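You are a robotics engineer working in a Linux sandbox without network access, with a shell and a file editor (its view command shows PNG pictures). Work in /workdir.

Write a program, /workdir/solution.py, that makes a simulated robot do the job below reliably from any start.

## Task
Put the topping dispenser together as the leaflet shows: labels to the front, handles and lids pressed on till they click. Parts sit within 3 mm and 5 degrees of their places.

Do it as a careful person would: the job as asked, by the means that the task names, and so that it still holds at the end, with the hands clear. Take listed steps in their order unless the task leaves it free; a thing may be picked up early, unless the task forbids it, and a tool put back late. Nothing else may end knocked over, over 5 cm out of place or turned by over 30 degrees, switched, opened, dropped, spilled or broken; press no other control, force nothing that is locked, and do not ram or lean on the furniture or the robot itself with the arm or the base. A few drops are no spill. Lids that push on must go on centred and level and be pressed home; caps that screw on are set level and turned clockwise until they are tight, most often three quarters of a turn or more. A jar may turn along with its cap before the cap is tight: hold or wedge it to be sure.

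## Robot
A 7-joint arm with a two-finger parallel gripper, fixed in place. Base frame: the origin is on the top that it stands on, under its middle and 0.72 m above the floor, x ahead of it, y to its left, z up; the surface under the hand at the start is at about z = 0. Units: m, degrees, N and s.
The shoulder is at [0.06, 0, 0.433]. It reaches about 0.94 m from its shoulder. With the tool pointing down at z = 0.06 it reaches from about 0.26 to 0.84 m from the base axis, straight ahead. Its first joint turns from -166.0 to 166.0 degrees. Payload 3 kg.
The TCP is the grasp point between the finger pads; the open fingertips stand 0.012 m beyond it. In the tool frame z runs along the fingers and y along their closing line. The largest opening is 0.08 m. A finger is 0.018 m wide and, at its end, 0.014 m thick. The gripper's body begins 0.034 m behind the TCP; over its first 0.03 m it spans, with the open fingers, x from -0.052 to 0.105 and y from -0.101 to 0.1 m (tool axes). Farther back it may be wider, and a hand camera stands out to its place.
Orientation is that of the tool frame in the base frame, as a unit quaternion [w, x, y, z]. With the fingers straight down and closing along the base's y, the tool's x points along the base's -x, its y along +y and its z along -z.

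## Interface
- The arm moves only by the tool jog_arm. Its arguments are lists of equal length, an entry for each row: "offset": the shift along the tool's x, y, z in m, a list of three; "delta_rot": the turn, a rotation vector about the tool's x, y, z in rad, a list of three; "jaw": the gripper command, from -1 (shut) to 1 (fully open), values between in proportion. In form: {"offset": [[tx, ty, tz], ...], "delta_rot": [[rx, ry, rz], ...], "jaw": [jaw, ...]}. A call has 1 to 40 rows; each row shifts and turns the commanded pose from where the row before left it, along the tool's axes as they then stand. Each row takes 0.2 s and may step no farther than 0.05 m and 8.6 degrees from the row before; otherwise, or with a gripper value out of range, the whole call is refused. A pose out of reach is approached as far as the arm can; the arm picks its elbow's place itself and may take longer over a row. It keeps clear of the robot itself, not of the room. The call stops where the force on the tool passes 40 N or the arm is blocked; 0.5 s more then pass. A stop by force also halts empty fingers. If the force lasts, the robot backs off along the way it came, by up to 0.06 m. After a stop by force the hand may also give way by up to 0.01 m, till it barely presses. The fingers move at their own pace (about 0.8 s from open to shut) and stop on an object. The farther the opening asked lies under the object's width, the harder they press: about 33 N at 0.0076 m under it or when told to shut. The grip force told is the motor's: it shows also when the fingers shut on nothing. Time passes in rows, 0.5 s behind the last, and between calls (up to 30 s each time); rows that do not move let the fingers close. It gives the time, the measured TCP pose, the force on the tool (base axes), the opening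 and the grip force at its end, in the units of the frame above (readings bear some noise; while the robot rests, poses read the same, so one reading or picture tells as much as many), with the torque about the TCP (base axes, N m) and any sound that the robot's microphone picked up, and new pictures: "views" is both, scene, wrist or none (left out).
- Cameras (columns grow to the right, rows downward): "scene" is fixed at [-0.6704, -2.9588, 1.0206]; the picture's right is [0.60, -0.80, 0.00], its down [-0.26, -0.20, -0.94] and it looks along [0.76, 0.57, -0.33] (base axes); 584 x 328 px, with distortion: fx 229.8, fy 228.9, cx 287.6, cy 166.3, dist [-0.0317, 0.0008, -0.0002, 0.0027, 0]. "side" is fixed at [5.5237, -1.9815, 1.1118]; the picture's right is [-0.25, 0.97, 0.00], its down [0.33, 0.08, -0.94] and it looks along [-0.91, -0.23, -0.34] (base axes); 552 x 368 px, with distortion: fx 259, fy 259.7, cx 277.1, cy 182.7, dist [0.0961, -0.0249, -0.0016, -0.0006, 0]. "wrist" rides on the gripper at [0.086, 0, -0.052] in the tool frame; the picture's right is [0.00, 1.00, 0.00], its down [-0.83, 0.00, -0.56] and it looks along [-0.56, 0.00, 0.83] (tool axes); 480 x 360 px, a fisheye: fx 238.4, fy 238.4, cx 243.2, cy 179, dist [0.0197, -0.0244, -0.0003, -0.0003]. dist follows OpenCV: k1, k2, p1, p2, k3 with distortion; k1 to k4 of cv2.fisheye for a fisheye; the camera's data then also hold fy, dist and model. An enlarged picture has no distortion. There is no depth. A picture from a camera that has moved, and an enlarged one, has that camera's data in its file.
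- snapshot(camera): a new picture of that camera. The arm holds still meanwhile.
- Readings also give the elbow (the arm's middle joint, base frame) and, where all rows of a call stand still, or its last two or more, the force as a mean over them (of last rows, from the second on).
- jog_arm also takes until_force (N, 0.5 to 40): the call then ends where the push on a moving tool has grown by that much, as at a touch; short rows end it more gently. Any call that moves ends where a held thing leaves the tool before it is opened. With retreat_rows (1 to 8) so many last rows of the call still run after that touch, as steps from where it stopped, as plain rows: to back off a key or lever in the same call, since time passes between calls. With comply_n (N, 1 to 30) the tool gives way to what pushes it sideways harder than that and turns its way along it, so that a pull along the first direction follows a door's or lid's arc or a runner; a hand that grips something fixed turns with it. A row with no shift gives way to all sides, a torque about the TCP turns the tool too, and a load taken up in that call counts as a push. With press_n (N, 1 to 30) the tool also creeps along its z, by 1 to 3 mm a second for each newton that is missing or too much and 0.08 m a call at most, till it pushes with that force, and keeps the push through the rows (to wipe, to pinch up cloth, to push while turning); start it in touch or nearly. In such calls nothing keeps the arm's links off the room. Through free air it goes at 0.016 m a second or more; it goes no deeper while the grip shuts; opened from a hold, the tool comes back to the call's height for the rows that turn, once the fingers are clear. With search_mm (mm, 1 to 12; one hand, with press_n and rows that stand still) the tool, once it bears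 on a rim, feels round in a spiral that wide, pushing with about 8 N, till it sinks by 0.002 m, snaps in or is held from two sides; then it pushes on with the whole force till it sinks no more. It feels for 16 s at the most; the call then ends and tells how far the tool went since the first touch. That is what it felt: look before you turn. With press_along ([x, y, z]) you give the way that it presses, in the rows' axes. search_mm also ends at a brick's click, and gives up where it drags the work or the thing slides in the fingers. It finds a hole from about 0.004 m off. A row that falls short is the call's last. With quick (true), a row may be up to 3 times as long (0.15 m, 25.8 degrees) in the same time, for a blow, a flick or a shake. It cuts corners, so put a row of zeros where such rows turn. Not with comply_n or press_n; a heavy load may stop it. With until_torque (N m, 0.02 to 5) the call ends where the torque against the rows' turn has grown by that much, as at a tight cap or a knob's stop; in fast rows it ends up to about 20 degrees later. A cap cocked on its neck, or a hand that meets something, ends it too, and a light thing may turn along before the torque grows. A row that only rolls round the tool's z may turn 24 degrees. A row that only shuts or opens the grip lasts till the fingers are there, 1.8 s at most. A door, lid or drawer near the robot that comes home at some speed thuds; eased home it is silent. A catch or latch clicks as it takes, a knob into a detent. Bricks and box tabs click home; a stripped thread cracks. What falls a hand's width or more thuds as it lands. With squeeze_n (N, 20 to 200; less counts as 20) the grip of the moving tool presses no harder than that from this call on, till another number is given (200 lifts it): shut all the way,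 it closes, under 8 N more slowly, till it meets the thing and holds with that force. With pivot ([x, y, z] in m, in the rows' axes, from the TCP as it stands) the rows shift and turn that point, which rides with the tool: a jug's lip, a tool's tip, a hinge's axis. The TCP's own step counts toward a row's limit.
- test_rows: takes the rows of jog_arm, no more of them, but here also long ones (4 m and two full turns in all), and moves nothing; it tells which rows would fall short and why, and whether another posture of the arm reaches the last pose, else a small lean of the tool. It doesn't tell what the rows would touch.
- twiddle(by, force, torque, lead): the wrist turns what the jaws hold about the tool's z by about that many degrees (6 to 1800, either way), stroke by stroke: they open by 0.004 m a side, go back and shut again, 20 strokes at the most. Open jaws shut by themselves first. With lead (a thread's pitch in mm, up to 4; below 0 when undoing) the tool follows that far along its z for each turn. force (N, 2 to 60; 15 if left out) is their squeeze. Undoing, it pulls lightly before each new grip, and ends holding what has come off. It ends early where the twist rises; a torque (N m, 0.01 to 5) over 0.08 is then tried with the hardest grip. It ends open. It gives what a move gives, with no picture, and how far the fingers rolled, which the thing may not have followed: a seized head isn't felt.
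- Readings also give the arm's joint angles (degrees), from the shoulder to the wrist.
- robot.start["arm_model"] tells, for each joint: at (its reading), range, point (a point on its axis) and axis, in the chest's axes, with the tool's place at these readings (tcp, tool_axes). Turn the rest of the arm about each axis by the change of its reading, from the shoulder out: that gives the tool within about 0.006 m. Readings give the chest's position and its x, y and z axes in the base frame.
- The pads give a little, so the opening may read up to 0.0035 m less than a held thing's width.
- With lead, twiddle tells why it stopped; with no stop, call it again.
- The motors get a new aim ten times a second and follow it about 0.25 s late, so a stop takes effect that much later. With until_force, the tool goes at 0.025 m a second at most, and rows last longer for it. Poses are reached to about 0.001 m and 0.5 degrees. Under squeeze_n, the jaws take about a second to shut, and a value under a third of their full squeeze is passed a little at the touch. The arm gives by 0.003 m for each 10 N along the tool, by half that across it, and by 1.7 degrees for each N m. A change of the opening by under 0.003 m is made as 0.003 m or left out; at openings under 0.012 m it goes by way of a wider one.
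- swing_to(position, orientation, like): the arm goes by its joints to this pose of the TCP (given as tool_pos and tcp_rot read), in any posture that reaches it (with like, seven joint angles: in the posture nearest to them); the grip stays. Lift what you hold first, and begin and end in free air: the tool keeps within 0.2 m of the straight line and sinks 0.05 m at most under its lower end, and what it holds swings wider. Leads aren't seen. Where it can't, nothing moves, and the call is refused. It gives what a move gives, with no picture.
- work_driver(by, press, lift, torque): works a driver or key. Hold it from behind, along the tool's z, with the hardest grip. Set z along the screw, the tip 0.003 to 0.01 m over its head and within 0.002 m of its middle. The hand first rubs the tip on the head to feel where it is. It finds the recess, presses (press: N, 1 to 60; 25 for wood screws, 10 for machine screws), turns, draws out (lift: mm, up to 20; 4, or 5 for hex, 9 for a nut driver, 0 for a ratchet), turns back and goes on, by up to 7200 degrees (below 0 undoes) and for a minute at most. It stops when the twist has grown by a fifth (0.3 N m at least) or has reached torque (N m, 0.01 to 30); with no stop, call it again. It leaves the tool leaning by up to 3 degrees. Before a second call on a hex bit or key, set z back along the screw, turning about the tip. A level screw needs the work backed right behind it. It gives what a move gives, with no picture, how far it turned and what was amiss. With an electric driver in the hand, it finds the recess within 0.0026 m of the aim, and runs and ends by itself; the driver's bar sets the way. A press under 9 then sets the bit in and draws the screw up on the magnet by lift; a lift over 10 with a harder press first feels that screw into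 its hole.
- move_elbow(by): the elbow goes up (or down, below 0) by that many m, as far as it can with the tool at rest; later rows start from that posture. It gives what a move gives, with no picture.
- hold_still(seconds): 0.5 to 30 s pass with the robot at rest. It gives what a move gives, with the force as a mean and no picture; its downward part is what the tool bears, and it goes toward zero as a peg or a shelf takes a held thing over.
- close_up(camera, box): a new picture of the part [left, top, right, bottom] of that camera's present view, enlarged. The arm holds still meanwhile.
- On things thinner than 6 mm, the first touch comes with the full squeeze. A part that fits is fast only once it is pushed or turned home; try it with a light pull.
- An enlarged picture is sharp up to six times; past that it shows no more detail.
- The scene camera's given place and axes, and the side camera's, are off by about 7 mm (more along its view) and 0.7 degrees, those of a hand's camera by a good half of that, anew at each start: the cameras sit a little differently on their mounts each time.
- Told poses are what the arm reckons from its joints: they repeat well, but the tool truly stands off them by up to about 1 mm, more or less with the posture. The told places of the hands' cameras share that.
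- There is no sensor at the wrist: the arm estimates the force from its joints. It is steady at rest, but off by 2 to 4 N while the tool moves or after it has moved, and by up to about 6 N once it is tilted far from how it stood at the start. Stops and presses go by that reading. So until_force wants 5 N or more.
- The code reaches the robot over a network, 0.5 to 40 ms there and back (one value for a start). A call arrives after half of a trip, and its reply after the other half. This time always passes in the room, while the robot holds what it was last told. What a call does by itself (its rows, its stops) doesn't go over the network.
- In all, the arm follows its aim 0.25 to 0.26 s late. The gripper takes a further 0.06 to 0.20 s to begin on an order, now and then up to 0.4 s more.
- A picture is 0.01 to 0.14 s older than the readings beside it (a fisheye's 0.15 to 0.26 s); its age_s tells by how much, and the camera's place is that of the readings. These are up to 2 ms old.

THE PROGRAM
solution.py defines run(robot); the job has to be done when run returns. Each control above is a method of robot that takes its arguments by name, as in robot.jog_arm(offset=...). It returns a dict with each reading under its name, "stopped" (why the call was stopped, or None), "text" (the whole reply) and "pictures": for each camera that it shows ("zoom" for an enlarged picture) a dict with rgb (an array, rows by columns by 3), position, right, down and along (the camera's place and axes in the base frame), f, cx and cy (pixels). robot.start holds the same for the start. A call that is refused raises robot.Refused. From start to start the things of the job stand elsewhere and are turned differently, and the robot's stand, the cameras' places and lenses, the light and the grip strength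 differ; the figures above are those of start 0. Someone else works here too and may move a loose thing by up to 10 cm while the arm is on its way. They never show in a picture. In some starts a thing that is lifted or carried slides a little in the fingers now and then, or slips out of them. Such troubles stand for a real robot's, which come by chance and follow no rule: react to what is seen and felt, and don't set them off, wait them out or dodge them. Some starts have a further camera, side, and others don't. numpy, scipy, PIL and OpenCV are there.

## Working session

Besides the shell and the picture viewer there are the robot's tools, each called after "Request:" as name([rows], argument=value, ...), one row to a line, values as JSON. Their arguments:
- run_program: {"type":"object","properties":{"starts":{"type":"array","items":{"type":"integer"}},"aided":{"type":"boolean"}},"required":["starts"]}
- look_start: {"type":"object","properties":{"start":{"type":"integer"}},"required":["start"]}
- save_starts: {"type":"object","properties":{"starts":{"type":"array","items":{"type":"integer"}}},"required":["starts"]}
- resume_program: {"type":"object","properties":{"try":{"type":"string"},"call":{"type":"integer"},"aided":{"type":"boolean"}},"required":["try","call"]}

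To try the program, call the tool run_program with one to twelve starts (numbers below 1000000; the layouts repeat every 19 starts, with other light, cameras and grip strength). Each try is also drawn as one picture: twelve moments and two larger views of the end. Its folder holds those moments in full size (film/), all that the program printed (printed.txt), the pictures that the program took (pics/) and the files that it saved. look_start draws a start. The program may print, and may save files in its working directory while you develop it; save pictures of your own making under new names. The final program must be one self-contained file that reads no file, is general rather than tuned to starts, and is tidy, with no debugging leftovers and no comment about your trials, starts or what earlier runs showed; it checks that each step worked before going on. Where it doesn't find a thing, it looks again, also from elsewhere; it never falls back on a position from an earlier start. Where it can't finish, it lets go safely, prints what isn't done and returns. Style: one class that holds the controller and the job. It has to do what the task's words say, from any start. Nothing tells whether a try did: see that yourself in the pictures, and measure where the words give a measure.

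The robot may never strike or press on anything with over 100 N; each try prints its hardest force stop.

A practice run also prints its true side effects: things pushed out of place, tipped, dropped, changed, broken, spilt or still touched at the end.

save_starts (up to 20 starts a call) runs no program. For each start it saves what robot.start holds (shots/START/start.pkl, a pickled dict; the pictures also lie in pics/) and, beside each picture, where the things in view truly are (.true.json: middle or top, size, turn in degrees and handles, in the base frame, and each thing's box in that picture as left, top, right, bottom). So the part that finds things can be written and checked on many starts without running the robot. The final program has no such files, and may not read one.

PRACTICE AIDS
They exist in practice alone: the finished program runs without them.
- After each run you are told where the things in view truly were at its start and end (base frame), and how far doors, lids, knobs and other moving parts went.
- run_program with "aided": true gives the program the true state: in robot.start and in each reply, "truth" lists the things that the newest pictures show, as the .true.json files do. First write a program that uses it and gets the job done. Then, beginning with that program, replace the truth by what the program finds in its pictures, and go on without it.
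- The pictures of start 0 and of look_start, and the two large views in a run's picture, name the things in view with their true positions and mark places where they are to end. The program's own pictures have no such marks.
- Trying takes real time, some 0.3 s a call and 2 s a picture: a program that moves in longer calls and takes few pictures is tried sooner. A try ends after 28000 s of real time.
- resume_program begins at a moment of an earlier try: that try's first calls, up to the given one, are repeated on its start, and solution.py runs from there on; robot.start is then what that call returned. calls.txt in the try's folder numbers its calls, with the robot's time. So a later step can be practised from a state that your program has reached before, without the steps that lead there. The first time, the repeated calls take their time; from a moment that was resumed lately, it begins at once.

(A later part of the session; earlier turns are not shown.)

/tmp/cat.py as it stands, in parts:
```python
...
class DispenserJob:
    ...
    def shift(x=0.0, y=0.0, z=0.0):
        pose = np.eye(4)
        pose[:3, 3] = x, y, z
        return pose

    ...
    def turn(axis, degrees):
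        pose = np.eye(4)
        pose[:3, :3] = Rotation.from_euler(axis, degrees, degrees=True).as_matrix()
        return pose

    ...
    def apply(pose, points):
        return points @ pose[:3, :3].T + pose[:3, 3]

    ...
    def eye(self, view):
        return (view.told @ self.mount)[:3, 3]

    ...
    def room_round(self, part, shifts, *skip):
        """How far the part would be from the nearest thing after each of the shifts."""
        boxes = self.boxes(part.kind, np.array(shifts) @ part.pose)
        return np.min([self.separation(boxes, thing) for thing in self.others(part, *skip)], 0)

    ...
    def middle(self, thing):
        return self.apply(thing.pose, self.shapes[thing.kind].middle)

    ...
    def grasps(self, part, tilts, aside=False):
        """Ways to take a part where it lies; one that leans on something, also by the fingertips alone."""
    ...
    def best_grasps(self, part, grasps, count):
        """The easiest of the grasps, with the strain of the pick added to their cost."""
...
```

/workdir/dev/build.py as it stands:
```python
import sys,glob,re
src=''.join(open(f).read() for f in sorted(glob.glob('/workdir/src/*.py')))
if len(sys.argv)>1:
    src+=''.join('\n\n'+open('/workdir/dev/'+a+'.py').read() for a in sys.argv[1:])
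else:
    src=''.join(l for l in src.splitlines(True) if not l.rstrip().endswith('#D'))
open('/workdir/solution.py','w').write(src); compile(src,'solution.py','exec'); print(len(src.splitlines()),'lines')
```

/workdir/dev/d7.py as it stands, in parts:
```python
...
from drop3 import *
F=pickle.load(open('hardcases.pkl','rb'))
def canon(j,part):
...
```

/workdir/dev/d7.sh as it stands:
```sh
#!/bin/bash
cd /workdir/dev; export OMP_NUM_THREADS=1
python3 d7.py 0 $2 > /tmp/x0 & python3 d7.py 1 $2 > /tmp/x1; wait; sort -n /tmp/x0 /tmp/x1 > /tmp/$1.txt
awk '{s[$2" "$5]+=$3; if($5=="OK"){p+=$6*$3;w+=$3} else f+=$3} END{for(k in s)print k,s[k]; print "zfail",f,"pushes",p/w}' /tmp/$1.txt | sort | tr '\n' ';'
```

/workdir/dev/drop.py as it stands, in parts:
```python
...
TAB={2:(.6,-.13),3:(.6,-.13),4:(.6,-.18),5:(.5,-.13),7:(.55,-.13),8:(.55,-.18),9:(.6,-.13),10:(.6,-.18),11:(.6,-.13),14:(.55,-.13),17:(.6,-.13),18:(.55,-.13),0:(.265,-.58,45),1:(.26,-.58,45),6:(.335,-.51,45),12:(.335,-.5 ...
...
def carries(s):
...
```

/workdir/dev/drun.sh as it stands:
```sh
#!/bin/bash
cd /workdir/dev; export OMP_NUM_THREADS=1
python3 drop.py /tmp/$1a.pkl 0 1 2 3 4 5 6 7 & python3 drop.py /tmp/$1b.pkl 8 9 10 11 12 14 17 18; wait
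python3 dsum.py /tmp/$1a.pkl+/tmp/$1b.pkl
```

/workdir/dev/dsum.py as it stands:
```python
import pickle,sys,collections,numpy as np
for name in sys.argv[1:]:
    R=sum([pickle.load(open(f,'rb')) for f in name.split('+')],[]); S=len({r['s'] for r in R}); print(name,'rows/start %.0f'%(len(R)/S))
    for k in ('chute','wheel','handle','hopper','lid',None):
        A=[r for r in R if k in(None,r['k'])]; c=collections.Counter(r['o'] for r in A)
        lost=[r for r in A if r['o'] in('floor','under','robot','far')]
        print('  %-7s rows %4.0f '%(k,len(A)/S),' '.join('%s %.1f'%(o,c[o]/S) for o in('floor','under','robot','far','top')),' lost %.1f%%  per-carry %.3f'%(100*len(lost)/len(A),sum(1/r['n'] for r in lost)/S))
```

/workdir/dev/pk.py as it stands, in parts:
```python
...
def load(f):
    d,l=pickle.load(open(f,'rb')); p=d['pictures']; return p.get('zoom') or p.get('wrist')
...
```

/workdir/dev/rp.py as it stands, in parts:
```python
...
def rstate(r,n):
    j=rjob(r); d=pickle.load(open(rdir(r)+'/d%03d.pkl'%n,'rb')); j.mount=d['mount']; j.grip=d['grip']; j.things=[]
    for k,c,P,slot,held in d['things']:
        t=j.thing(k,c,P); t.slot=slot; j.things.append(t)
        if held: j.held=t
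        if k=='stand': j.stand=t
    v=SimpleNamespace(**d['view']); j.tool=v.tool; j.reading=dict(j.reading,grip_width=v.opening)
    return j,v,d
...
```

```bash
cd /workdir/dev; cat drop3.py; sed -n 1,60p drop.py; cat /tmp/*.txt 2>/dev/null | grep -c NONE; ls -lt /tmp/*.txt | head -5
```

```text
from drop import *
J={}
def setup(r):
    if r['s'] not in J: J[r['s']]=world(r['s']); fake(J[r['s']])
    j=J[r['s']]; j.things=[j.thing(k,c,P,sl) for k,c,P,sl in r['things']]; j.stand=next(t for t in j.things if t.kind=='stand'); j.table=r['table']; j.failed=[]
    for t in j.things: t.new=False
    part=j.thing(r['k'],r['colour'],r['pose']); j.things.append(part)
    part.leaning=bool(j.gap(j.twin(part.kind,j.rested(part.kind,part.pose),part.pose) if part.kind in('wheel','handle') else j.rested(part.kind,part.pose),part.pose)[1]>8 or j.apply(part.pose,j.shapes[part.kind].corners)[:,2].min()>0.004)
    return j,part
def judge(r):
    j,part=setup(r)
    if r['o']=='floor': return 'floor'
    for sl in (0,1):
        if j.mate(part.kind,sl) and not j.fitted(part.kind,sl) and np.linalg.norm(j.goal(part.kind,sl)[:3,3]-part.pose[:3,3])<0.006: return 'in'
    if j.best_grasps(part,j.grasps(part,range(-20,41,10),True),1): return 'easy'
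    for n in range(4):
        if j.plan_move(part): return 'pushed' if n else 'hard'
        q=j.plan_push(part)
        if not q: break
        part.pose=j.shift(*q.way*0.9)@part.pose
        if part.leaning: part.pose=j.rested(part.kind,part.pose); part.leaning=False
    return 'FAIL'
if __name__=='__main__':
    R=pickle.load(open(sys.argv[1],'rb')); out=[]
    for i,r in enumerate(R):
        st=1 if r['o']=='floor' else 2 if r['o'] in('robot','under','far') else 4 if r['o']=='top' else 8
        if i%st==0: r['w']=st; r['j']=judge(r); out.append(r)
    pickle.dump(out,open(sys.argv[1]+'j','wb'))
# own drop model: where does a part end that slips at each row of the planned carries?
from t41 import *
import mujoco, collections
from scipy.spatial.transform import Rotation
TAB={2:(.6,-.13),3:(.6,-.13),4:(.6,-.18),5:(.5,-.13),7:(.55,-.13),8:(.55,-.18),9:(.6,-.13),10:(.6,-.18),11:(.6,-.13),14:(.55,-.13),17:(.6,-.13),18:(.55,-.13),0:(.265,-.58,45),1:(.26,-.58,45),6:(.335,-.51,45),12:(.335,-.51,45)}
BOX={'stand':[(-105,105,-63,63,0,8),(-105,105,55,63,8,97),(-105,105,-39.5,-20,97,104.5),(-105,105,25,63,97,104.5),(-105,-72.5,-20,25,97,104.5),(-27.5,27.5,-20,25,97,104.5),(72.5,105,-20,25,97,104.5)],
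 'robot':[(-260,88,-126,216,0,101)],
 'chute':[(-28,-25,-28,28,28,84),(25,28,-28,28,28,84),(-28,-4.4,-28,-25,28,84),(4.4,28,-28,-25,28,84),(-28,-4.4,25,28,28,84),(4.4,28,25,28,28,84),(-28,28,-28,28,28,31),(-5,5,-28,-25,28,49),(-5,5,25,28,28,49),(-22,22,-22,22,18,28),(-17,17,-17,17,0,18)],
 'hopper':[(-28,-25,-28,28,10,95),(25,28,-28,28,10,95),(-28,28,-28,-25,10,95),(-28,28,25,28,10,95),(-24.6,24.6,-24.6,24.6,0,10)],
 'lid':[(-28,28,-28,28,6.4,10),(-24.6,24.6,-24.6,24.6,0,6.4)]}
def geoms(k):
    g=['<geom type="box" pos="%f %f %f" size="%f %f %f"/>'%(*(np.reshape(b,(3,2)).mean(1)*MM),*(np.diff(np.reshape(b,(3,2)))[:,0]*MM/2)) for b in BOX.get(k,[])]
    if k=='lid': g+=['<geom type="cylinder" pos="0 0 .018" size=".009 .008"/>']
    if k=='handle': g+=['<geom type="cylinder" fromto="0 -.01 0 0 .01 0" size=".016"/>']
    if k=='wheel': g+=['<geom type="cylinder" fromto="0 -.039 0 0 .039 0" size=".004"/>']+['<geom type="box" pos="0 .007 0" size=".02 .0225 .0008" euler="0 %d 0"/>'%a for a in (0,60,120)]
    if k=='leaflet': g+=['<geom type="box" pos="0 -.016 .132" size=".21 .003 .153" euler="-30 0 0"/>']
    return ''.join(g)
def pq(P): x,y,z,w=Rotation.from_matrix(P[:3,:3]).as_quat(); return [*P[:3,3],w,x,y,z]
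def scene(j,s,finger=False):
    t=TAB[s]; T=j.shift(t[0],t[1])@j.turn('z',-45 if len(t)>2 else 0)@j.shift(-0.35,1,-0.02)
    b=lambda P,g,free='':'<body pos="%f %f %f" quat="%f %f %f %f">'%tuple(pq(P))+free+g+'</body>'
    x='<mujoco><option timestep="0.002" cone="elliptic" impratio="5"/><default><geom condim="%s" friction="%s 0.003 %s" solref="%s %s"/></default><worldbody>'%tuple(os.environ.get('M','6,0.7,0.00005,0.008,0.35').split(','))
    x+=b(np.eye(4),geoms(j.held.kind),'<freejoint/>')+b(T,'<geom type="box" size=".35 1 .02"/>')
    x+=''.join(b(t.pose,geoms(t.kind)) for t in j.others())+('<body mocap="true"><geom type="box" pos="0 0 -.011" size=".009 .014 .023" friction="0.7 0.003 0.00005"/></body>' if finger else '')+'</worldbody></mujoco>'
    m=mujoco.MjModel.from_xml_string(x); return m,mujoco.MjData(m)
RG=np.random.default_rng(1)
def fall(j,m,d,P,v):
    mujoco.mj_resetData(m,d); d.qpos[:]=pq(P); d.qvel[:3]=v+RG.normal(0,0.015,3); d.qvel[3:]=RG.normal(0,2.0,3)
    for n in range(20):
        mujoco.mj_step(m,d,100)
        if d.qpos[2]<-0.1: return 'floor',d.xipos[1].copy()
        if n>1 and np.abs(d.qvel[:3]).max()<0.003: break
    c=d.xipos[1].copy(); l=j.apply(np.linalg.inv(j.stand.pose),c)
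    if abs(l[0])<0.095 and -0.035<l[1]<0.06 and l[2]<0.07: return 'under',c
    if np.linalg.norm(c[:2]-j.shoulder[:2])<0.22: return 'robot',c
    if np.linalg.norm(c[:2]-j.shoulder[:2])>0.8: return 'far',c
    return 'top' if c[2]>0.09 else 'ok',c
def carries(s):
    j=world(s); j.things=[t for t in j.things if t.pose[2,3]>-0.5]; fake(j)
    j.table+=[j.middle(t)[:2] for t in j.loose()]+list(j.apply(j.stand.pose,j.shapes['stand'].corners)[:,:2])
    for k in j.PARTS:
        for slot in sorted((0,1),key=lambda sl:j.to_polar(j.stand.pose@j.shift(0.1*sl-0.05)@j.DOWN)[0]):
            for n in range(6):
                p=j.plan(k,slot)
                if p is None or p.grasp is None: part=j.loose(k)[0]; part.pose=j.goal(k,slot); part.slot=slot; break
                T=p.part.pose@np.linalg.inv(p.grasp.grip); j.set_jaw(p.grasp.opening); j.swing(j.postures([j.shift(z=0.02)@T])[0][0])
                j.held,j.grip,j.width=p.part,p.grasp.grip,p.grasp.width
                yield j,p,(j.shift(z=0.03)@p.tool if p.slot is None else j.before(p.tool,p.standoff))
                j.held=None
                if p.slot is None: p.part.pose=j.rested(p.part.kind,p.tool@p.grasp.grip); p.part.new=False
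                else: p.part.pose=j.goal(k,slot); p.part.slot=slot; break
if __name__=='__main__':
    R=[]
    for s in ([int(a) for a in sys.argv[2:]] or sorted(TAB)):
        for j,p,goal in carries(s):
            w=j.low_way(goal)
            if w is None: print(s,p.part.kind,'none'); continue
            m,d=scene(j,s); w=[j.tool,*w]
            for a,b in zip(w,w[1:]):
                P=b@j.grip; o,c=fall(j,m,d,P,(b-a)[:3,3]/0.2); mid=j.apply(P,j.shapes[p.part.kind].middle)
245
-rw-r--r-- 1 agent agent  1384 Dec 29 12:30 /tmp/t41_a.txt
-rw-r--r-- 1 agent agent  1175 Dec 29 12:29 /tmp/t41_b.txt
-rw-r--r-- 1 agent agent  2558 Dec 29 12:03 /tmp/t41_before.txt
-rw-r--r-- 1 agent agent 15638 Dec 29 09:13 /tmp/v1.txt
-rw-r--r-- 1 agent agent 15756 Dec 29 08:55 /tmp/base.txt
```

```bash
cd /workdir/dev; export OMP_NUM_THREADS=1; sed -n 1,30p t41.py; grep -E "PLAN|ERROR|cramped" ../runs/045_start1013/log.txt | cut -c1-150 | head -30; python3 - <<'E'
from rp import *
for n in (14,20,30,54,55):
    j,_,d=rstate('045_1013',n); print(n,[(t.pose[:2,3],round(np.degrees(np.arctan2(t.pose[1,0],t.pose[0,0])))) for t in j.things if t.colour=='orange'])
E
```

```text
from t10 import *
import os
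def fake(j):
    j.n=[0,0.]
    def swing(q):
        j.n[0]+=1; j.n[1]+=0.8+np.degrees(np.abs(q-j.angles).max())/42; j.angles=q; j.tool=j.forward(q[None])[0][0]; return True
    def jog(path,rest=0,**k):
        for p in path:
            q,ok=j.solve(p[None],j.angles[None],j.joint_range[:,1]); j.angles=q[0]; j.tool=j.forward(q)[0][0]
            if not ok[0]: return False
        return True
    j.swing=swing; j.jog=jog; j.reading=dict(j.reading,stopped=None)
    def op(w): j.jaw=w/0.04-1; j.reading['grip_width']=w
    j.set_jaw=op
if __name__=='__main__':
 for s in ([int(a) for a in sys.argv[1:]] or D):
    j=world(s); j.things=[t for t in j.things if t.pose[2,3]>-0.5]; out=[]; t0=time.time(); tc=[]; fake(j)
    if os.environ.get('V'): j.log=lambda *a:print('   ',k,*a) if k==os.environ['V'] else 0
    j.table+=[j.middle(t)[:2] for t in j.loose()]+list(j.apply(j.stand.pose,j.shapes['stand'].corners)[:,:2])
    for k in j.PARTS:
        order=sorted((0,1),key=lambda sl:j.to_polar(j.stand.pose@j.shift(0.1*sl-0.05)@j.DOWN)[0])
        for slot in order:
            for n in range(6):
                keep=list(j.things)
                p=j.plan(k,slot)
                if p is None or p.grasp is None:
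                    j.things=keep; out.append('FAIL '+k); part=j.loose(k)[0]; part.pose=j.goal(k,slot); part.slot=slot; break
                j.log('PLAN',p.slot,p.cost,j.to_polar(p.tool))
                T=p.part.pose@np.linalg.inv(p.grasp.grip); j.set_jaw(p.grasp.opening); j.n=[0,0]
                t1=time.time(); ok=j.fly(j.shift(z=0.08)@T); tc.append(time.time()-t1); c='f%d'%j.n[0] if ok else 'NOFLY'
 115  102 cramped ((hopper 66.44 inf) (wheel 19.39 19.39) (chute 15.19 15.19))
 116  102 PLAN hopper None move 30 92.16 [0.251 -37.22 0.09 -52.78 0 30.00]
 146  143 cramped ()
 146  143 PLAN chute 1 fit 20 10.69 [0.289 -7.94 0.147 54.95 0 20.00]
 198  193 cramped ()
 198  193 PLAN chute 0 fit 20 24.72 [0.356 5.21 0.147 -48.43 0 20.00]
 240  234 cramped ()
 241  234 PLAN wheel 1 fit 20 76.01 [0.254 -1.47 0.135 143.90 30.57 18.11]
 302  294 cramped ()
 303  294 PLAN wheel None move -10 104.56 [0.542 -8.38 0.018 98.38 0 -10.00]
 335  334 cramped ()
 335  334 PLAN wheel 0 fit 0 57.10 [0.329 10.77 0.131 125.94 -0 0]
 387  392 cramped ()
 392  392 PLAN handle None move -25 154.67 [0.5 -10.79 0.02 -49.21 0 47.00]
 426  436 cramped ()
 426  436 PLAN handle 1 fit 10 79.08 [0.25 -1.31 0.134 139.17 15.07 9.77]
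 462  478 ERROR handle 1 the arm was stopped
 488  501 cramped ()
 488  501 PLAN handle 1 fit 30 87.67 [0.251 -1.11 0.134 145.86 31.30 27.11]
 557  565 cramped ()
 557  565 PLAN handle None move -25 114.88 [0.467 -16.95 0.02 16.95 -0 47.00]
 585  602 cramped ()
 585  602 PLAN handle 0 fit 20 39.87 [0.327 11.81 0.135 127.39 15.30 19.53]
 650  658 cramped ()
 658  667 PLAN hopper 1 fit 30 15.69 [0.289 -8.26 0.231 -35.20 0 30.00]
 705  713 cramped ()
 706  713 PLAN hopper 0 fit 0 10.21 [0.356 5.51 0.23 -47.46 0 0]
 763  767 cramped ()
 765  767 PLAN lid 1 fit 10 25.61 [0.29 -8.01 0.266 -4.99 0 10.00]
 840  828 cramped ()
14 [(array([ 0.26, -0.15]), 0)]
20 [(array([ 0.26, -0.15]), 0)]
30 [(array([ 0.26, -0.15]), 0)]
54 [(array([ 0.26, -0.15]), 0)]
55 [(array([ 0.26, -0.15]), 0)]
```

```bash
cd /workdir/dev; grep -l "has moved" ../runs/0[2-4]*/log.txt | wc -l; ls -d ../runs/0[2-4]*/log.txt | wc -l; grep -h -A6 "has moved" ../runs/040*/log.txt | cut -c1-170 | head -40
```

```text
14
113
```

```bash
cd /workdir/runs; grep -B12 -A10 "arm was stopped" 045_start1013/log.txt | cut -c1-220; cat 048_start1013/solution.py; cat 048_start1013/printed.txt | cut -c1-400
```

```text
 439  456 snag [0.285 0.012] 0.0113 -1.00
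 439  456 snag [0.284 0.018] 0.0109 -1.00
 439  456 snag [0.284 0.018] 0.0109 -1.00
 439  456 creep (59 [4.00 7.00 9.00 14.00 14.00 18.00 20.00 20.00 20.00 20.00 20.00 20.00 16.00 15.00 14.00])
 453  469 hop True True [-13.00 -6.00 29.00 171.00 -11.00 32.00 -97.00] [13.00 0 5.00 171.00 -18.00 30.00 -91.00]
 454  470 swing off [12.76 0.228 4.75 170.73 -18.41 29.51 -90.72] [3.70 0.3 13.80 170.80 -18.20 29.40 -90.80]
 455  471 hop True False [3.00 0 13.00 173.00 -22.00 27.00 -90.00] [-82.00 13.00 85.00 173.00 -54.00 33.00 -70.00]
 459  475 hop True False [-60.00 -28.00 104.00 174.00 52.00 32.00 -139.00] [-54.00 -44.00 107.00 173.00 72.00 42.00 -154.00]
 460  476 hop True True [-57.00 -37.00 106.00 174.00 66.00 35.00 -150.00] [-59.00 -41.00 111.00 173.00 74.00 33.00 -160.00]
 461  477 hop True True [-58.00 -42.00 112.00 173.00 75.00 34.00 -160.00] [-80.00 -28.00 127.00 173.00 67.00 13.00 -159.00]
 462  478   * None the arm was blocked; the commanded pose is now the measured one [2.00 0.8 1.60]
 462  478 swing off [-80.32 -27.91 126.55 173.00 67.08 13.14 -159.48] [-62.10 -39.90 113.70 172.80 74.10 30.70 -160.70]
 462  478 ERROR handle 1 the arm was stopped
 464  479 hop False True [-62.00 -40.00 114.00 173.00 74.00 31.00 -161.00] [-40.00 -81.00 110.00 173.00 90.00 74.00 -165.00]
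 466  479 grip handle 0.825 [0.4 0.8 1.00 -0 -1.40 0.2] 0.826 [0.4 0.8 1.00 -0 -1.40 0.2] T[0.9 -1.70 -0] y-6.0 t88
 466  479 snag [0.278 0.018] 0.00968 -1.00
 466  479 snag [0.278 0.018] 0.00968 -1.00
 466  479 snag [0.278 0.018] 0.00968 -1.00
 466  479 snag [0.278 0.018] 0.00968 -1.00
 466  479 snag [0.278 0.018] 0.00968 -1.00
 466  479 snag [0.278 0.018] 0.00968 -1.00
 466  479 creep None
 479  489 grip handle 0.756 [-1.20 -0.1 -0.1 -0 -0.1 0] 0.765 [-1.20 -0.1 -0 -0 -0.2 0.1] T[0.1 -0.2 0] y-1.9 t89
def run(robot):
    s=robot.start
    print(s['text'][:700])
    print([(t['name'],t['centre']) for t in robot.snapshot(camera='wrist')['truth'] if 'orange' in t['name']])
clock: 121.8
tool_pos: [0.2248, -0.107, 0.1699]
tcp_rot: [-0.255, 0.124, 0.958, 0.035]
wrist_force: [1.0, -1.4, -0.3]
mean force: [0.96, -1.41, -0.35]
wrist_torque: [0.28, 0.17, -0.19]
grip_width: 0.0799
gripper_force: 0.0
joint angles: [-23.1, -3.3, -6.4, 171.9, -11.3, 41.1, -4.2]
elbow: [0.115, -0.0329, 0.7529]
joints allow a turn about the tool's z of: [120.0, -200.0]
chest position: [-0.0001, 0.0, 0.4333]
chest axes: [[1.0, 0.0, 0.0], [0.0, 1.0, 0.0], [0.0, 0.0, 1.0]]
[('orange hopper', [0.225, -0.107, 0.048])]
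```

```bash
cd /workdir/runs; sed -n 1,3p 044_start1003/calls.txt | cut -c1-300; grep -n -i -E "stop|force" 044_start1003/calls.txt | grep -v until_force | cut -c1-250 | head
```

```text
1 0.2 s snapshot
2 2.6 s swing_to
3 3.5 s jog_arm
```

```bash
cd /workdir/dev; export OMP_NUM_THREADS=1; cat > t82.py <<'E'
# co-worker Monte Carlo: parts moved by up to 10 cm just before they are taken
from drop3 import *
R=[]; rg=np.random.default_rng(int(sys.argv[1]))
for s in sorted(TAB)[int(sys.argv[1])::2]:
    seen=set(); n=bad=0
    for j,p,goal in carries(s):
        part=p.part
        if id(part) in seen: continue
        seen.add(id(part)); j.held=None; home=part.pose
        for i in range(24):
            d,a=rg.uniform(0.04,0.1),rg.uniform(0,7); part.pose=j.shift(d*np.cos(a),d*np.sin(a))@home@j.turn('z',rg.uniform(-25,25))
            t=TAB[s]; T=j.shift(t[0],t[1])@j.turn('z',-45 if len(t)>2 else 0)@j.shift(-0.35,1,-0.02); l=j.apply(np.linalg.inv(T),j.middle(part))
            if j.room_round(part,[np.eye(4)])[0]<0.01 or abs(l[0])>0.32 or abs(l[1])>0.97: continue
            n+=1
            if j.best_grasps(part,j.grasps(part,range(-20,41,10),True),1): continue
            bad+=1; R.append(dict(s=s,o='moved',w=1,k=part.kind,colour=part.colour,pose=part.pose.copy(),table=list(j.table),things=[(t.kind,t.colour,t.pose.copy(),t.slot) for t in j.things if t is not part]))
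        part.pose=home; j.held=part
    print(s,n,bad,flush=True)
pickle.dump(R,open('/tmp/cw%s.pkl'%sys.argv[1],'wb'))
E
time (python3 t82.py 0 > /tmp/o0 2>&1 & python3 t82.py 1 > /tmp/o1 2>&1; wait); cat /tmp/o0 /tmp/o1 | tr '\n' ';'
```

```text
0 164 1;2 159 2;4 140 4;6 157 4;8 147 1;10 154 1;12 144 5;17 153 3;1 177 1;3 151 6;5 173 4;7 156 3;9 167 15;11 162 4;14 147 3;18 157 4;
real	5m16.403s
user	9m55.514s
sys	0m2.697s
```

```bash
cd /workdir/dev; export OMP_NUM_THREADS=1; python3 - <<'E'
import pickle
R=pickle.load(open('/tmp/cw0.pkl','rb'))+pickle.load(open('/tmp/cw1.pkl','rb')); pickle.dump(R,open('cwcases.pkl','wb')); print(len(R), len(pickle.load(open('hardcases.pkl','rb'))))
E
sed -i "s/F=pickle.load(open('hardcases.pkl','rb'))/F=pickle.load(open(os.environ.get('C','hardcases')+'.pkl','rb'))/" d7.py; time C=cwcases ./d7.sh cw0; grep -v " OK " /tmp/cw0.txt
```

```text
61 203
moved LOOP 1;moved NONE 15;moved OK 45;zfail 16 pushes 1.35556;7 moved 1 6 NONE 0 3s hop - 126,-97,47 ax 0.0,0.0,1.0 r0.16 sta12 rob33
22 moved 1 3 NONE 0 8s lid - 432,-320,12 ax 0.0,0.0,1.0 r0.87 lea176 sta375
24 moved 1 3 NONE 0 7s lid - 340,-355,12 ax 0.0,0.0,1.0 r0.85 lea197 sta330
25 moved 1 3 NONE 1 7s lid - 344,-346,12 ax 0.0,0.0,1.0 r0.85 lea189 sta326 -> - 373,-349,12 ax -0.0,0.0,1.0 r0.86 lea194 sta349
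26 moved 1 3 NONE 0 7s lid - 408,-331,12 ax 0.0,0.0,1.0 r0.87 lea181 sta364
27 moved 1 3 NONE 0 5s lid - 383,-352,12 ax 0.0,0.0,1.0 r0.87 lea198 sta359
32 moved 1 7 LOOP 6 6s han L 82,100,9 ax 0.4,0.1,-0.9 r0.33 sta16 chu*82 -> - 118,82,9 ax -0.0,-0.0,-1.0 r0.29 sta3 chu*57
43 moved 1 9 NONE 0 4s lid - -408,228,12 ax 0.0,0.0,1.0 r0.85 lea178 sta297
44 moved 1 9 NONE 0 7s lid - -342,276,12 ax 0.0,0.0,1.0 r0.83 lea190 sta268
45 moved 1 9 NONE 0 7s lid - -343,258,12 ax 0.0,0.0,1.0 r0.82 lea174 sta257
46 moved 1 9 NONE 1 7s lid - -323,276,12 ax 0.0,0.0,1.0 r0.82 lea183 sta253 -> - -313,300,12 ax 0.0,0.0,1.0 r0.83 lea202 sta261
47 moved 1 9 NONE 0 6s lid - -382,239,12 ax 0.0,0.0,1.0 r0.84 lea175 sta279
48 moved 1 9 NONE 0 6s lid - -365,255,12 ax 0.0,0.0,1.0 r0.83 lea180 sta273
49 moved 1 9 NONE 0 7s lid - -353,239,12 ax 0.0,0.0,1.0 r0.82 lea162 sta255
55 moved 1 14 NONE 1 7s lid - 515,-118,12 ax 0.0,0.0,1.0 r0.84 lea203 sta366 -> - 538,-76,12 ax -0.0,0.0,1.0 r0.85 lea191 sta380
56 moved 1 14 NONE 0 6s lid - 552,-68,12 ax 0.0,0.0,1.0 r0.86 lea197 sta392
real	5m18.469s
user	9m23.916s
sys	0m32.397s
```

```bash
cd /workdir/dev; export OMP_NUM_THREADS=1; time ./d7.sh hc0; echo; grep -v " OK " /tmp/hc0.txt | awk '{print $2,$5,$8,$9}' | sort | uniq -c; cat drun.sh dsum.py | head -30
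```

```text
Still running in the background as job /tmp/bash_jobs.1000/e33d6c08ceac (pid 10611).
```

```bash
cat /tmp/bash_jobs.1000/e33d6c08ceac/stdout; cd /workdir/dev; cat d3sum.py; ls -t /tmp/*.pklj /tmp/*pkl 2>/dev/null | head
```

```text
far NONE 10;far OK 6;ok LOOP 24;ok NONE 296;ok OK 504;robot NONE 56;robot OK 18;top NONE 24;top OK 60;under NONE 68;zfail 478 pushes 1.17007;
      4 far NONE han -
      1 far NONE lid -
      1 ok LOOP chu -
      1 ok LOOP chu L
      1 ok LOOP han -
      4 ok NONE chu -
      3 ok NONE chu L
     14 ok NONE han -
      7 ok NONE han L
      2 ok NONE hop -
      1 ok NONE hop L
      2 ok NONE lid -
      4 ok NONE lid L
      2 robot NONE chu -
     12 robot NONE han -
      8 robot NONE hop -
      1 robot NONE hop L
      1 robot NONE lid L
      3 robot NONE whe -
      1 robot NONE whe L
      4 top NONE han L
      1 top NONE lid L
      1 top NONE whe L
      1 under NONE chu L
     19 under NONE han L
      7 under NONE lid L
      7 under NONE whe L
#!/bin/bash
cd /workdir/dev; export OMP_NUM_THREADS=1
python3 drop.py /tmp/$1a.pkl 0 1 2 3 4 5 6 7 & python3 drop.py /tmp/$1b.pkl 8 9 10 11 12 14 17 18; wait
python3 dsum.py /tmp/$1a.pkl+/tmp/$1b.pkl
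import pickle,sys,collections,numpy as np
for name in sys.argv[1:]:
    R=sum([pickle.load(open(f,'rb')) for f in name.split('+')],[]); S=len({r['s'] for r in R}); print(name,'rows/start %.0f'%(len(R)/S))
    for k in ('chute','wheel','handle','hopper','lid',None):
        A=[r for r in R if k in(None,r['k'])]; c=collections.Counter(r['o'] for r in A)
        lost=[r for r in A if r['o'] in('floor','under','robot','far')]
        print('  %-7s rows %4.0f '%(k,len(A)/S),' '.join('%s %.1f'%(o,c[o]/S) for o in('floor','under','robot','far','top')),' lost %.1f%%  per-carry %.3f'%(100*len(lost)/len(A),sum(1/r['n'] for r in lost)/S))
import pickle,collections,sys
R=sum([pickle.load(open('/tmp/r%s.pklj'%x,'rb')) for x in 'ab'],[]); T=sum(r['w'] for r in R)
for key in ('o','k'):
  for o in sorted({r[key] for r in R}):
    c=collections.Counter()
    for r in R:
        if r[key]==o: c[r['j']]+=100*r['w']/T
    print('%-7s'%o,' '.join('%s %.2f'%x for x in sorted(c.items())))
/tmp/cw1.pkl
/tmp/cw0.pkl
/tmp/t70.pkl
/tmp/F.pkl
/tmp/ra.pklj
/tmp/rb.pklj
/tmp/rb.pkl
/tmp/ra.pkl
/tmp/vb.pkl
/tmp/va.pkl
```

```bash
cd /workdir/dev; python3 d3sum.py; grep -v " OK " /tmp/hc0.txt | grep -v -E "under|far" | cut -d' ' -f1,3,4,5,8- | sort -k5,5 -k2,2nr | cut -c1-130
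```

```text
far     FAIL 0.16 easy 0.02 pushed 0.02
floor   floor 1.36
ok      FAIL 5.52 easy 77.31 hard 0.99 pushed 3.80
robot   FAIL 0.75 easy 0.93 hard 0.11 pushed 0.09
top     FAIL 0.95 easy 6.06 hard 0.14 in 1.04
under   FAIL 0.77
chute   FAIL 1.45 easy 11.21 floor 0.01 hard 0.02 in 0.27 pushed 0.54
handle  FAIL 3.10 easy 23.12 floor 0.67 hard 0.34 pushed 0.61
hopper  FAIL 0.97 easy 18.15 floor 0.29 hard 0.18 in 0.23 pushed 0.84
lid     FAIL 0.81 easy 17.88 floor 0.24 hard 0.47 in 0.09 pushed 0.29
wheel   FAIL 1.81 easy 13.95 floor 0.15 hard 0.23 in 0.45 pushed 1.63
111 8 8 NONE chu L 77,-35,36 ax 0.5,0.9,0.0 r0.58 sta-54 lid31
147 8 11 LOOP chu L -122,-20,33 ax 0.5,-0.8,0.1 r0.42 sta-28 chu41 -> - -129,-36,28 ax 0.5,-0.8,0.0 r0.43 sta-10 chu30
191 8 18 LOOP chu - 122,-66,31 ax -0.9,-0.4,0.3 r0.30 sta-5 hop17 -> - 127,-69,31 ax -0.9,-0.4,0.3 r0.31 sta-3 hop15
20 8 2 NONE chu L -125,-44,33 ax -0.7,-0.7,-0.0 r0.38 sta-25 lea41
39 8 3 NONE chu - 56,176,28 ax 0.3,0.9,-0.0 r0.25 rob1 lea20
52 8 4 NONE chu - -36,-139,28 ax -0.9,-0.4,0.0 r0.39 lea-3 sta38
74 8 5 NONE chu - 8,103,28 ax 1.0,-0.1,0.0 r0.35 sta7 lea11
8 8 1 NONE chu - 74,-117,28 ax 0.5,-0.9,-0.0 r0.24 sta7 lea27 -> - 130,-88,28 ax 0.4,-0.9,0.0 r0.18 sta-3 lea41
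9 8 1 NONE chu L -73,-32,35 ax -0.3,0.9,0.0 r0.36 sta-57 han64
182 2 17 NONE chu - -160,51,28 ax -0.5,0.9,-0.0 r0.21 sta16 rob44
73 2 5 NONE chu - -196,86,28 ax -1.0,0.3,-0.0 r0.20 rob27 sta52
103 8 7 NONE han - 34,-105,9 ax 0.0,-0.0,1.0 r0.26 rob15 sta24
105 8 7 NONE han L -96,23,23 ax -0.8,-0.6,-0.0 r0.43 sta-30 chu*31
106 8 7 NONE han - 93,-310,16 ax 0.9,0.4,-0.0 r0.26 rob2 lea69
116 8 8 NONE han L -39,-37,24 ax -0.1,-1.0,-0.0 r0.52 sta-15 chu*31
127 8 9 NONE han - 46,-81,16 ax 0.6,0.8,-0.0 r0.30 sta1 lea7
128 8 9 NONE han - 52,-82,9 ax -0.0,0.0,-1.0 r0.30 sta1 lea2
130 8 9 NONE han L 52,-54,18 ax -0.0,0.0,-1.0 r0.32 sta-7 lea28
131 8 9 NONE han - 30,-78,16 ax -1.0,-0.0,0.0 r0.32 sta-1 lea6
133 8 9 NONE han - -32,-84,16 ax -0.9,-0.5,0.0 r0.37 lea-8 sta3
135 8 9 NONE han L -22,-53,17 ax -0.0,0.0,-1.0 r0.37 sta-8 lea21
193 8 18 LOOP han - -72,84,9 ax -0.0,0.0,-1.0 r0.39 sta2 chu*57 -> - 124,30,9 ax -0.0,0.0,-1.0 r0.39 sta1 han48
24 8 2 NONE han L 105,-71,15 ax -0.0,0.4,-0.9 r0.28 sta-1 hop34 -> L 79,-74,18 ax 0.4,0.7,-0.6 r0.28 sta-1 chu*61
27 8 2 NONE han L 46,-68,16 ax -0.0,0.5,-0.9 r0.29 sta-1 chu*50
31 8 2 NONE han - -77,-184,16 ax 1.0,-0.1,-0.0 r0.25 lea-1 rob4
33 8 2 NONE han - -129,-115,16 ax -0.4,0.9,0.0 r0.33 lea7 sta37
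45 8 3 NONE han L 28,-54,24 ax 0.6,-0.8,0.0 r0.45 sta-4 chu*35 -> L 90,15,23 ax 0.7,-0.7,-0.0 r0.41 sta-37 chu*37
62 8 4 NONE han - 53,-82,9 ax -0.0,-0.0,-1.0 r0.33 sta3 lea49
64 8 4 NONE han - 106,-163,16 ax 0.9,0.5,-0.0 r0.25 rob28 lea43
65 8 4 NONE han - 15,-122,9 ax 0.0,-0.0,1.0 r0.35 lea12 sta37
67 8 4 NONE han - -33,-89,16 ax 0.7,0.7,-0.0 r0.40 sta8 chu*52
86 8 6 NONE han - -43,-83,9 ax 0.0,-0.0,1.0 r0.30 lea-3 sta4
88 8 6 NONE han - -81,-81,9 ax -0.0,0.0,1.0 r0.33 sta-0 lea5
164 4 12 NONE han L 45,-5,156 ax -0.5,0.0,-0.9 r0.37 chu*-24 whe*-11
196 4 18 NONE han L -45,-2,156 ax -0.7,-0.0,0.7 r0.31 chu*-27 whe*-14
197 4 18 NONE han L -56,9,157 ax -0.0,0.0,-1.0 r0.32 chu*-14 whe*-1
84 4 6 NONE han L -54,-3,156 ax 0.6,-0.0,0.8 r0.35 chu*-25 whe*-12
101 2 7 NONE han - 137,-70,16 ax 0.9,0.5,-0.0 r0.17 rob0 sta16
102 2 7 NONE han - 122,-67,9 ax 0.0,-0.0,1.0 r0.19 rob2 sta2
15 2 1 NONE han - 221,-148,16 ax -0.1,-1.0,0.0 r0.16 lea-2 rob42
161 2 12 NONE han - 186,204,16 ax -0.9,0.4,-0.0 r0.12 rob12 lea69
198 2 18 NONE han - -8,-209,16 ax -0.9,-0.5,0.0 r0.11 rob0 hop88
199 2 18 NONE han - -45,-133,9 ax 0.0,0.0,-1.0 r0.18 rob-2 sta52
200 2 18 NONE han - 18,-234,16 ax -0.9,0.5,0.0 r0.11 rob1 hop63
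25 2 2 NONE han - 73,-222,9 ax 0.0,-0.0,1.0 r0.13 rob-3 hop68
26 2 2 NONE han - 148,-252,16 ax 0.8,0.6,-0.0 r0.11 rob9 hop40 -> L 132,-253,18 ax 0.7,0.6,0.3 r0.11 rob-2 sta139
5 2 0 NONE han - 160,-59,16 ax -0.3,0.9,-0.0 r0.15 rob34 sta37
63 2 4 NONE han - 173,-176,16 ax 0.9,-0.3,-0.0 r0.18 rob5 lea89 -> - 218,-170,9 ax -0.0,0.0,-1.0 r0.15 rob3 lea107
89 2 6 NONE han - 38,-107,16 ax 0.1,1.0,-0.0 r0.22 sta32 lea38
136 8 9 NONE hop L 66,-100,54 ax 0.1,0.7,-0.7 r0.27 lea-5 rob-1
156 8 11 NONE hop - -43,121,28 ax 0.7,-0.7,0.0 r0.31 sta5 chu*43 -> - -68,115,28 ax 0.7,-0.7,0.0 r0.31 sta-0 chu*38
169 8 12 NONE hop - 95,-91,28 ax 0.8,0.5,0.0 r0.42 sta-9 lea37 -> - 97,-92,28 ax 0.8,0.5,0.0 r0.42 sta-7 lea36
167 2 12 NONE hop - 130,158,28 ax 0.9,0.5,0.0 r0.19 lea29 rob44
168 2 12 NONE hop - 180,150,28 ax -0.7,0.7,-0.0 r0.16 lea1 rob43
187 2 17 NONE hop - -159,72,28 ax 0.0,1.0,0.0 r0.20 rob21 sta27
201 2 18 NONE hop L -37,-102,51 ax 0.1,0.1,-1.0 r0.21 sta-1 rob3
79 2 5 NONE hop - -196,105,28 ax -0.9,0.4,-0.0 r0.19 rob2 sta54
90 2 6 NONE hop - 214,-34,28 ax 0.7,-0.7,-0.0 r0.20 rob9 sta55 -> - 192,-53,28 ax 0.6,-0.8,-0.0 r0.18 rob11 sta36
91 2 6 NONE hop - 208,-36,28 ax 1.0,-0.3,-0.0 r0.20 rob6 sta50 -> - 184,-22,28 ax 0.9,-0.3,-0.0 r0.21 sta25 rob33
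92 2 6 NONE hop - 171,-70,28 ax 1.0,0.2,-0.0 r0.17 sta14 rob14
93 2 6 NONE hop - 76,-157,28 ax -0.7,0.7,-0.0 r0.16 rob15 lea37
110 8 7 NONE lid L -107,36,23 ax 0.5,0.6,-0.7 r0.44 sta-26 chu*21
118 8 8 NONE lid L -89,-57,20 ax -0.0,-0.0,1.0 r0.48 sta-18 lea24
137 8 9 NONE lid - -153,-61,14 ax 0.3,-0.5,-0.8 r0.48 lea3 sta25
157 8 11 NONE lid L 44,-49,20 ax -0.0,0.0,1.0 r0.50 sta-18 chu*43
7 8 0 NONE lid L -59,-35,20 ax 0.0,0.0,1.0 r0.37 sta-18 chu*43
71 8 4 NONE lid - 49,-95,14 ax 0.4,0.4,-0.8 r0.33 sta15 lea15
19 4 1 NONE lid L -1,7,133 ax -0.9,-0.4,0.1 r0.29 chu*-2 hop*-2
18 2 1 NONE lid L 78,-77,15 ax -0.5,0.2,-0.9 r0.22 sta-1 chu*42
59 4 4 NONE whe L 1,32,124 ax 0.5,0.9,-0.0 r0.44 chu*-2 sta-1
12 2 1 NONE whe - 131,-124,17 ax 1.0,0.2,0.0 r0.20 lea33 sta45
139 2 10 NONE whe - -130,112,17 ax -0.1,-1.0,0.0 r0.18 sta19 rob37
140 2 10 NONE whe - -116,101,17 ax -0.4,-0.9,-0.0 r0.19 sta8 rob48 -> - -96,113,17 ax -0.4,-0.9,0.0 r0.19 sta12 rob35
2 2 0 NONE whe L 169,12,22 ax -0.7,0.7,-0.2 r0.17 rob-4 hop-1
```

```bash
cd /workdir; python3 dev/build.py dbg; wc -l solution.py
```

```text
2325 lines
2325 solution.py
```

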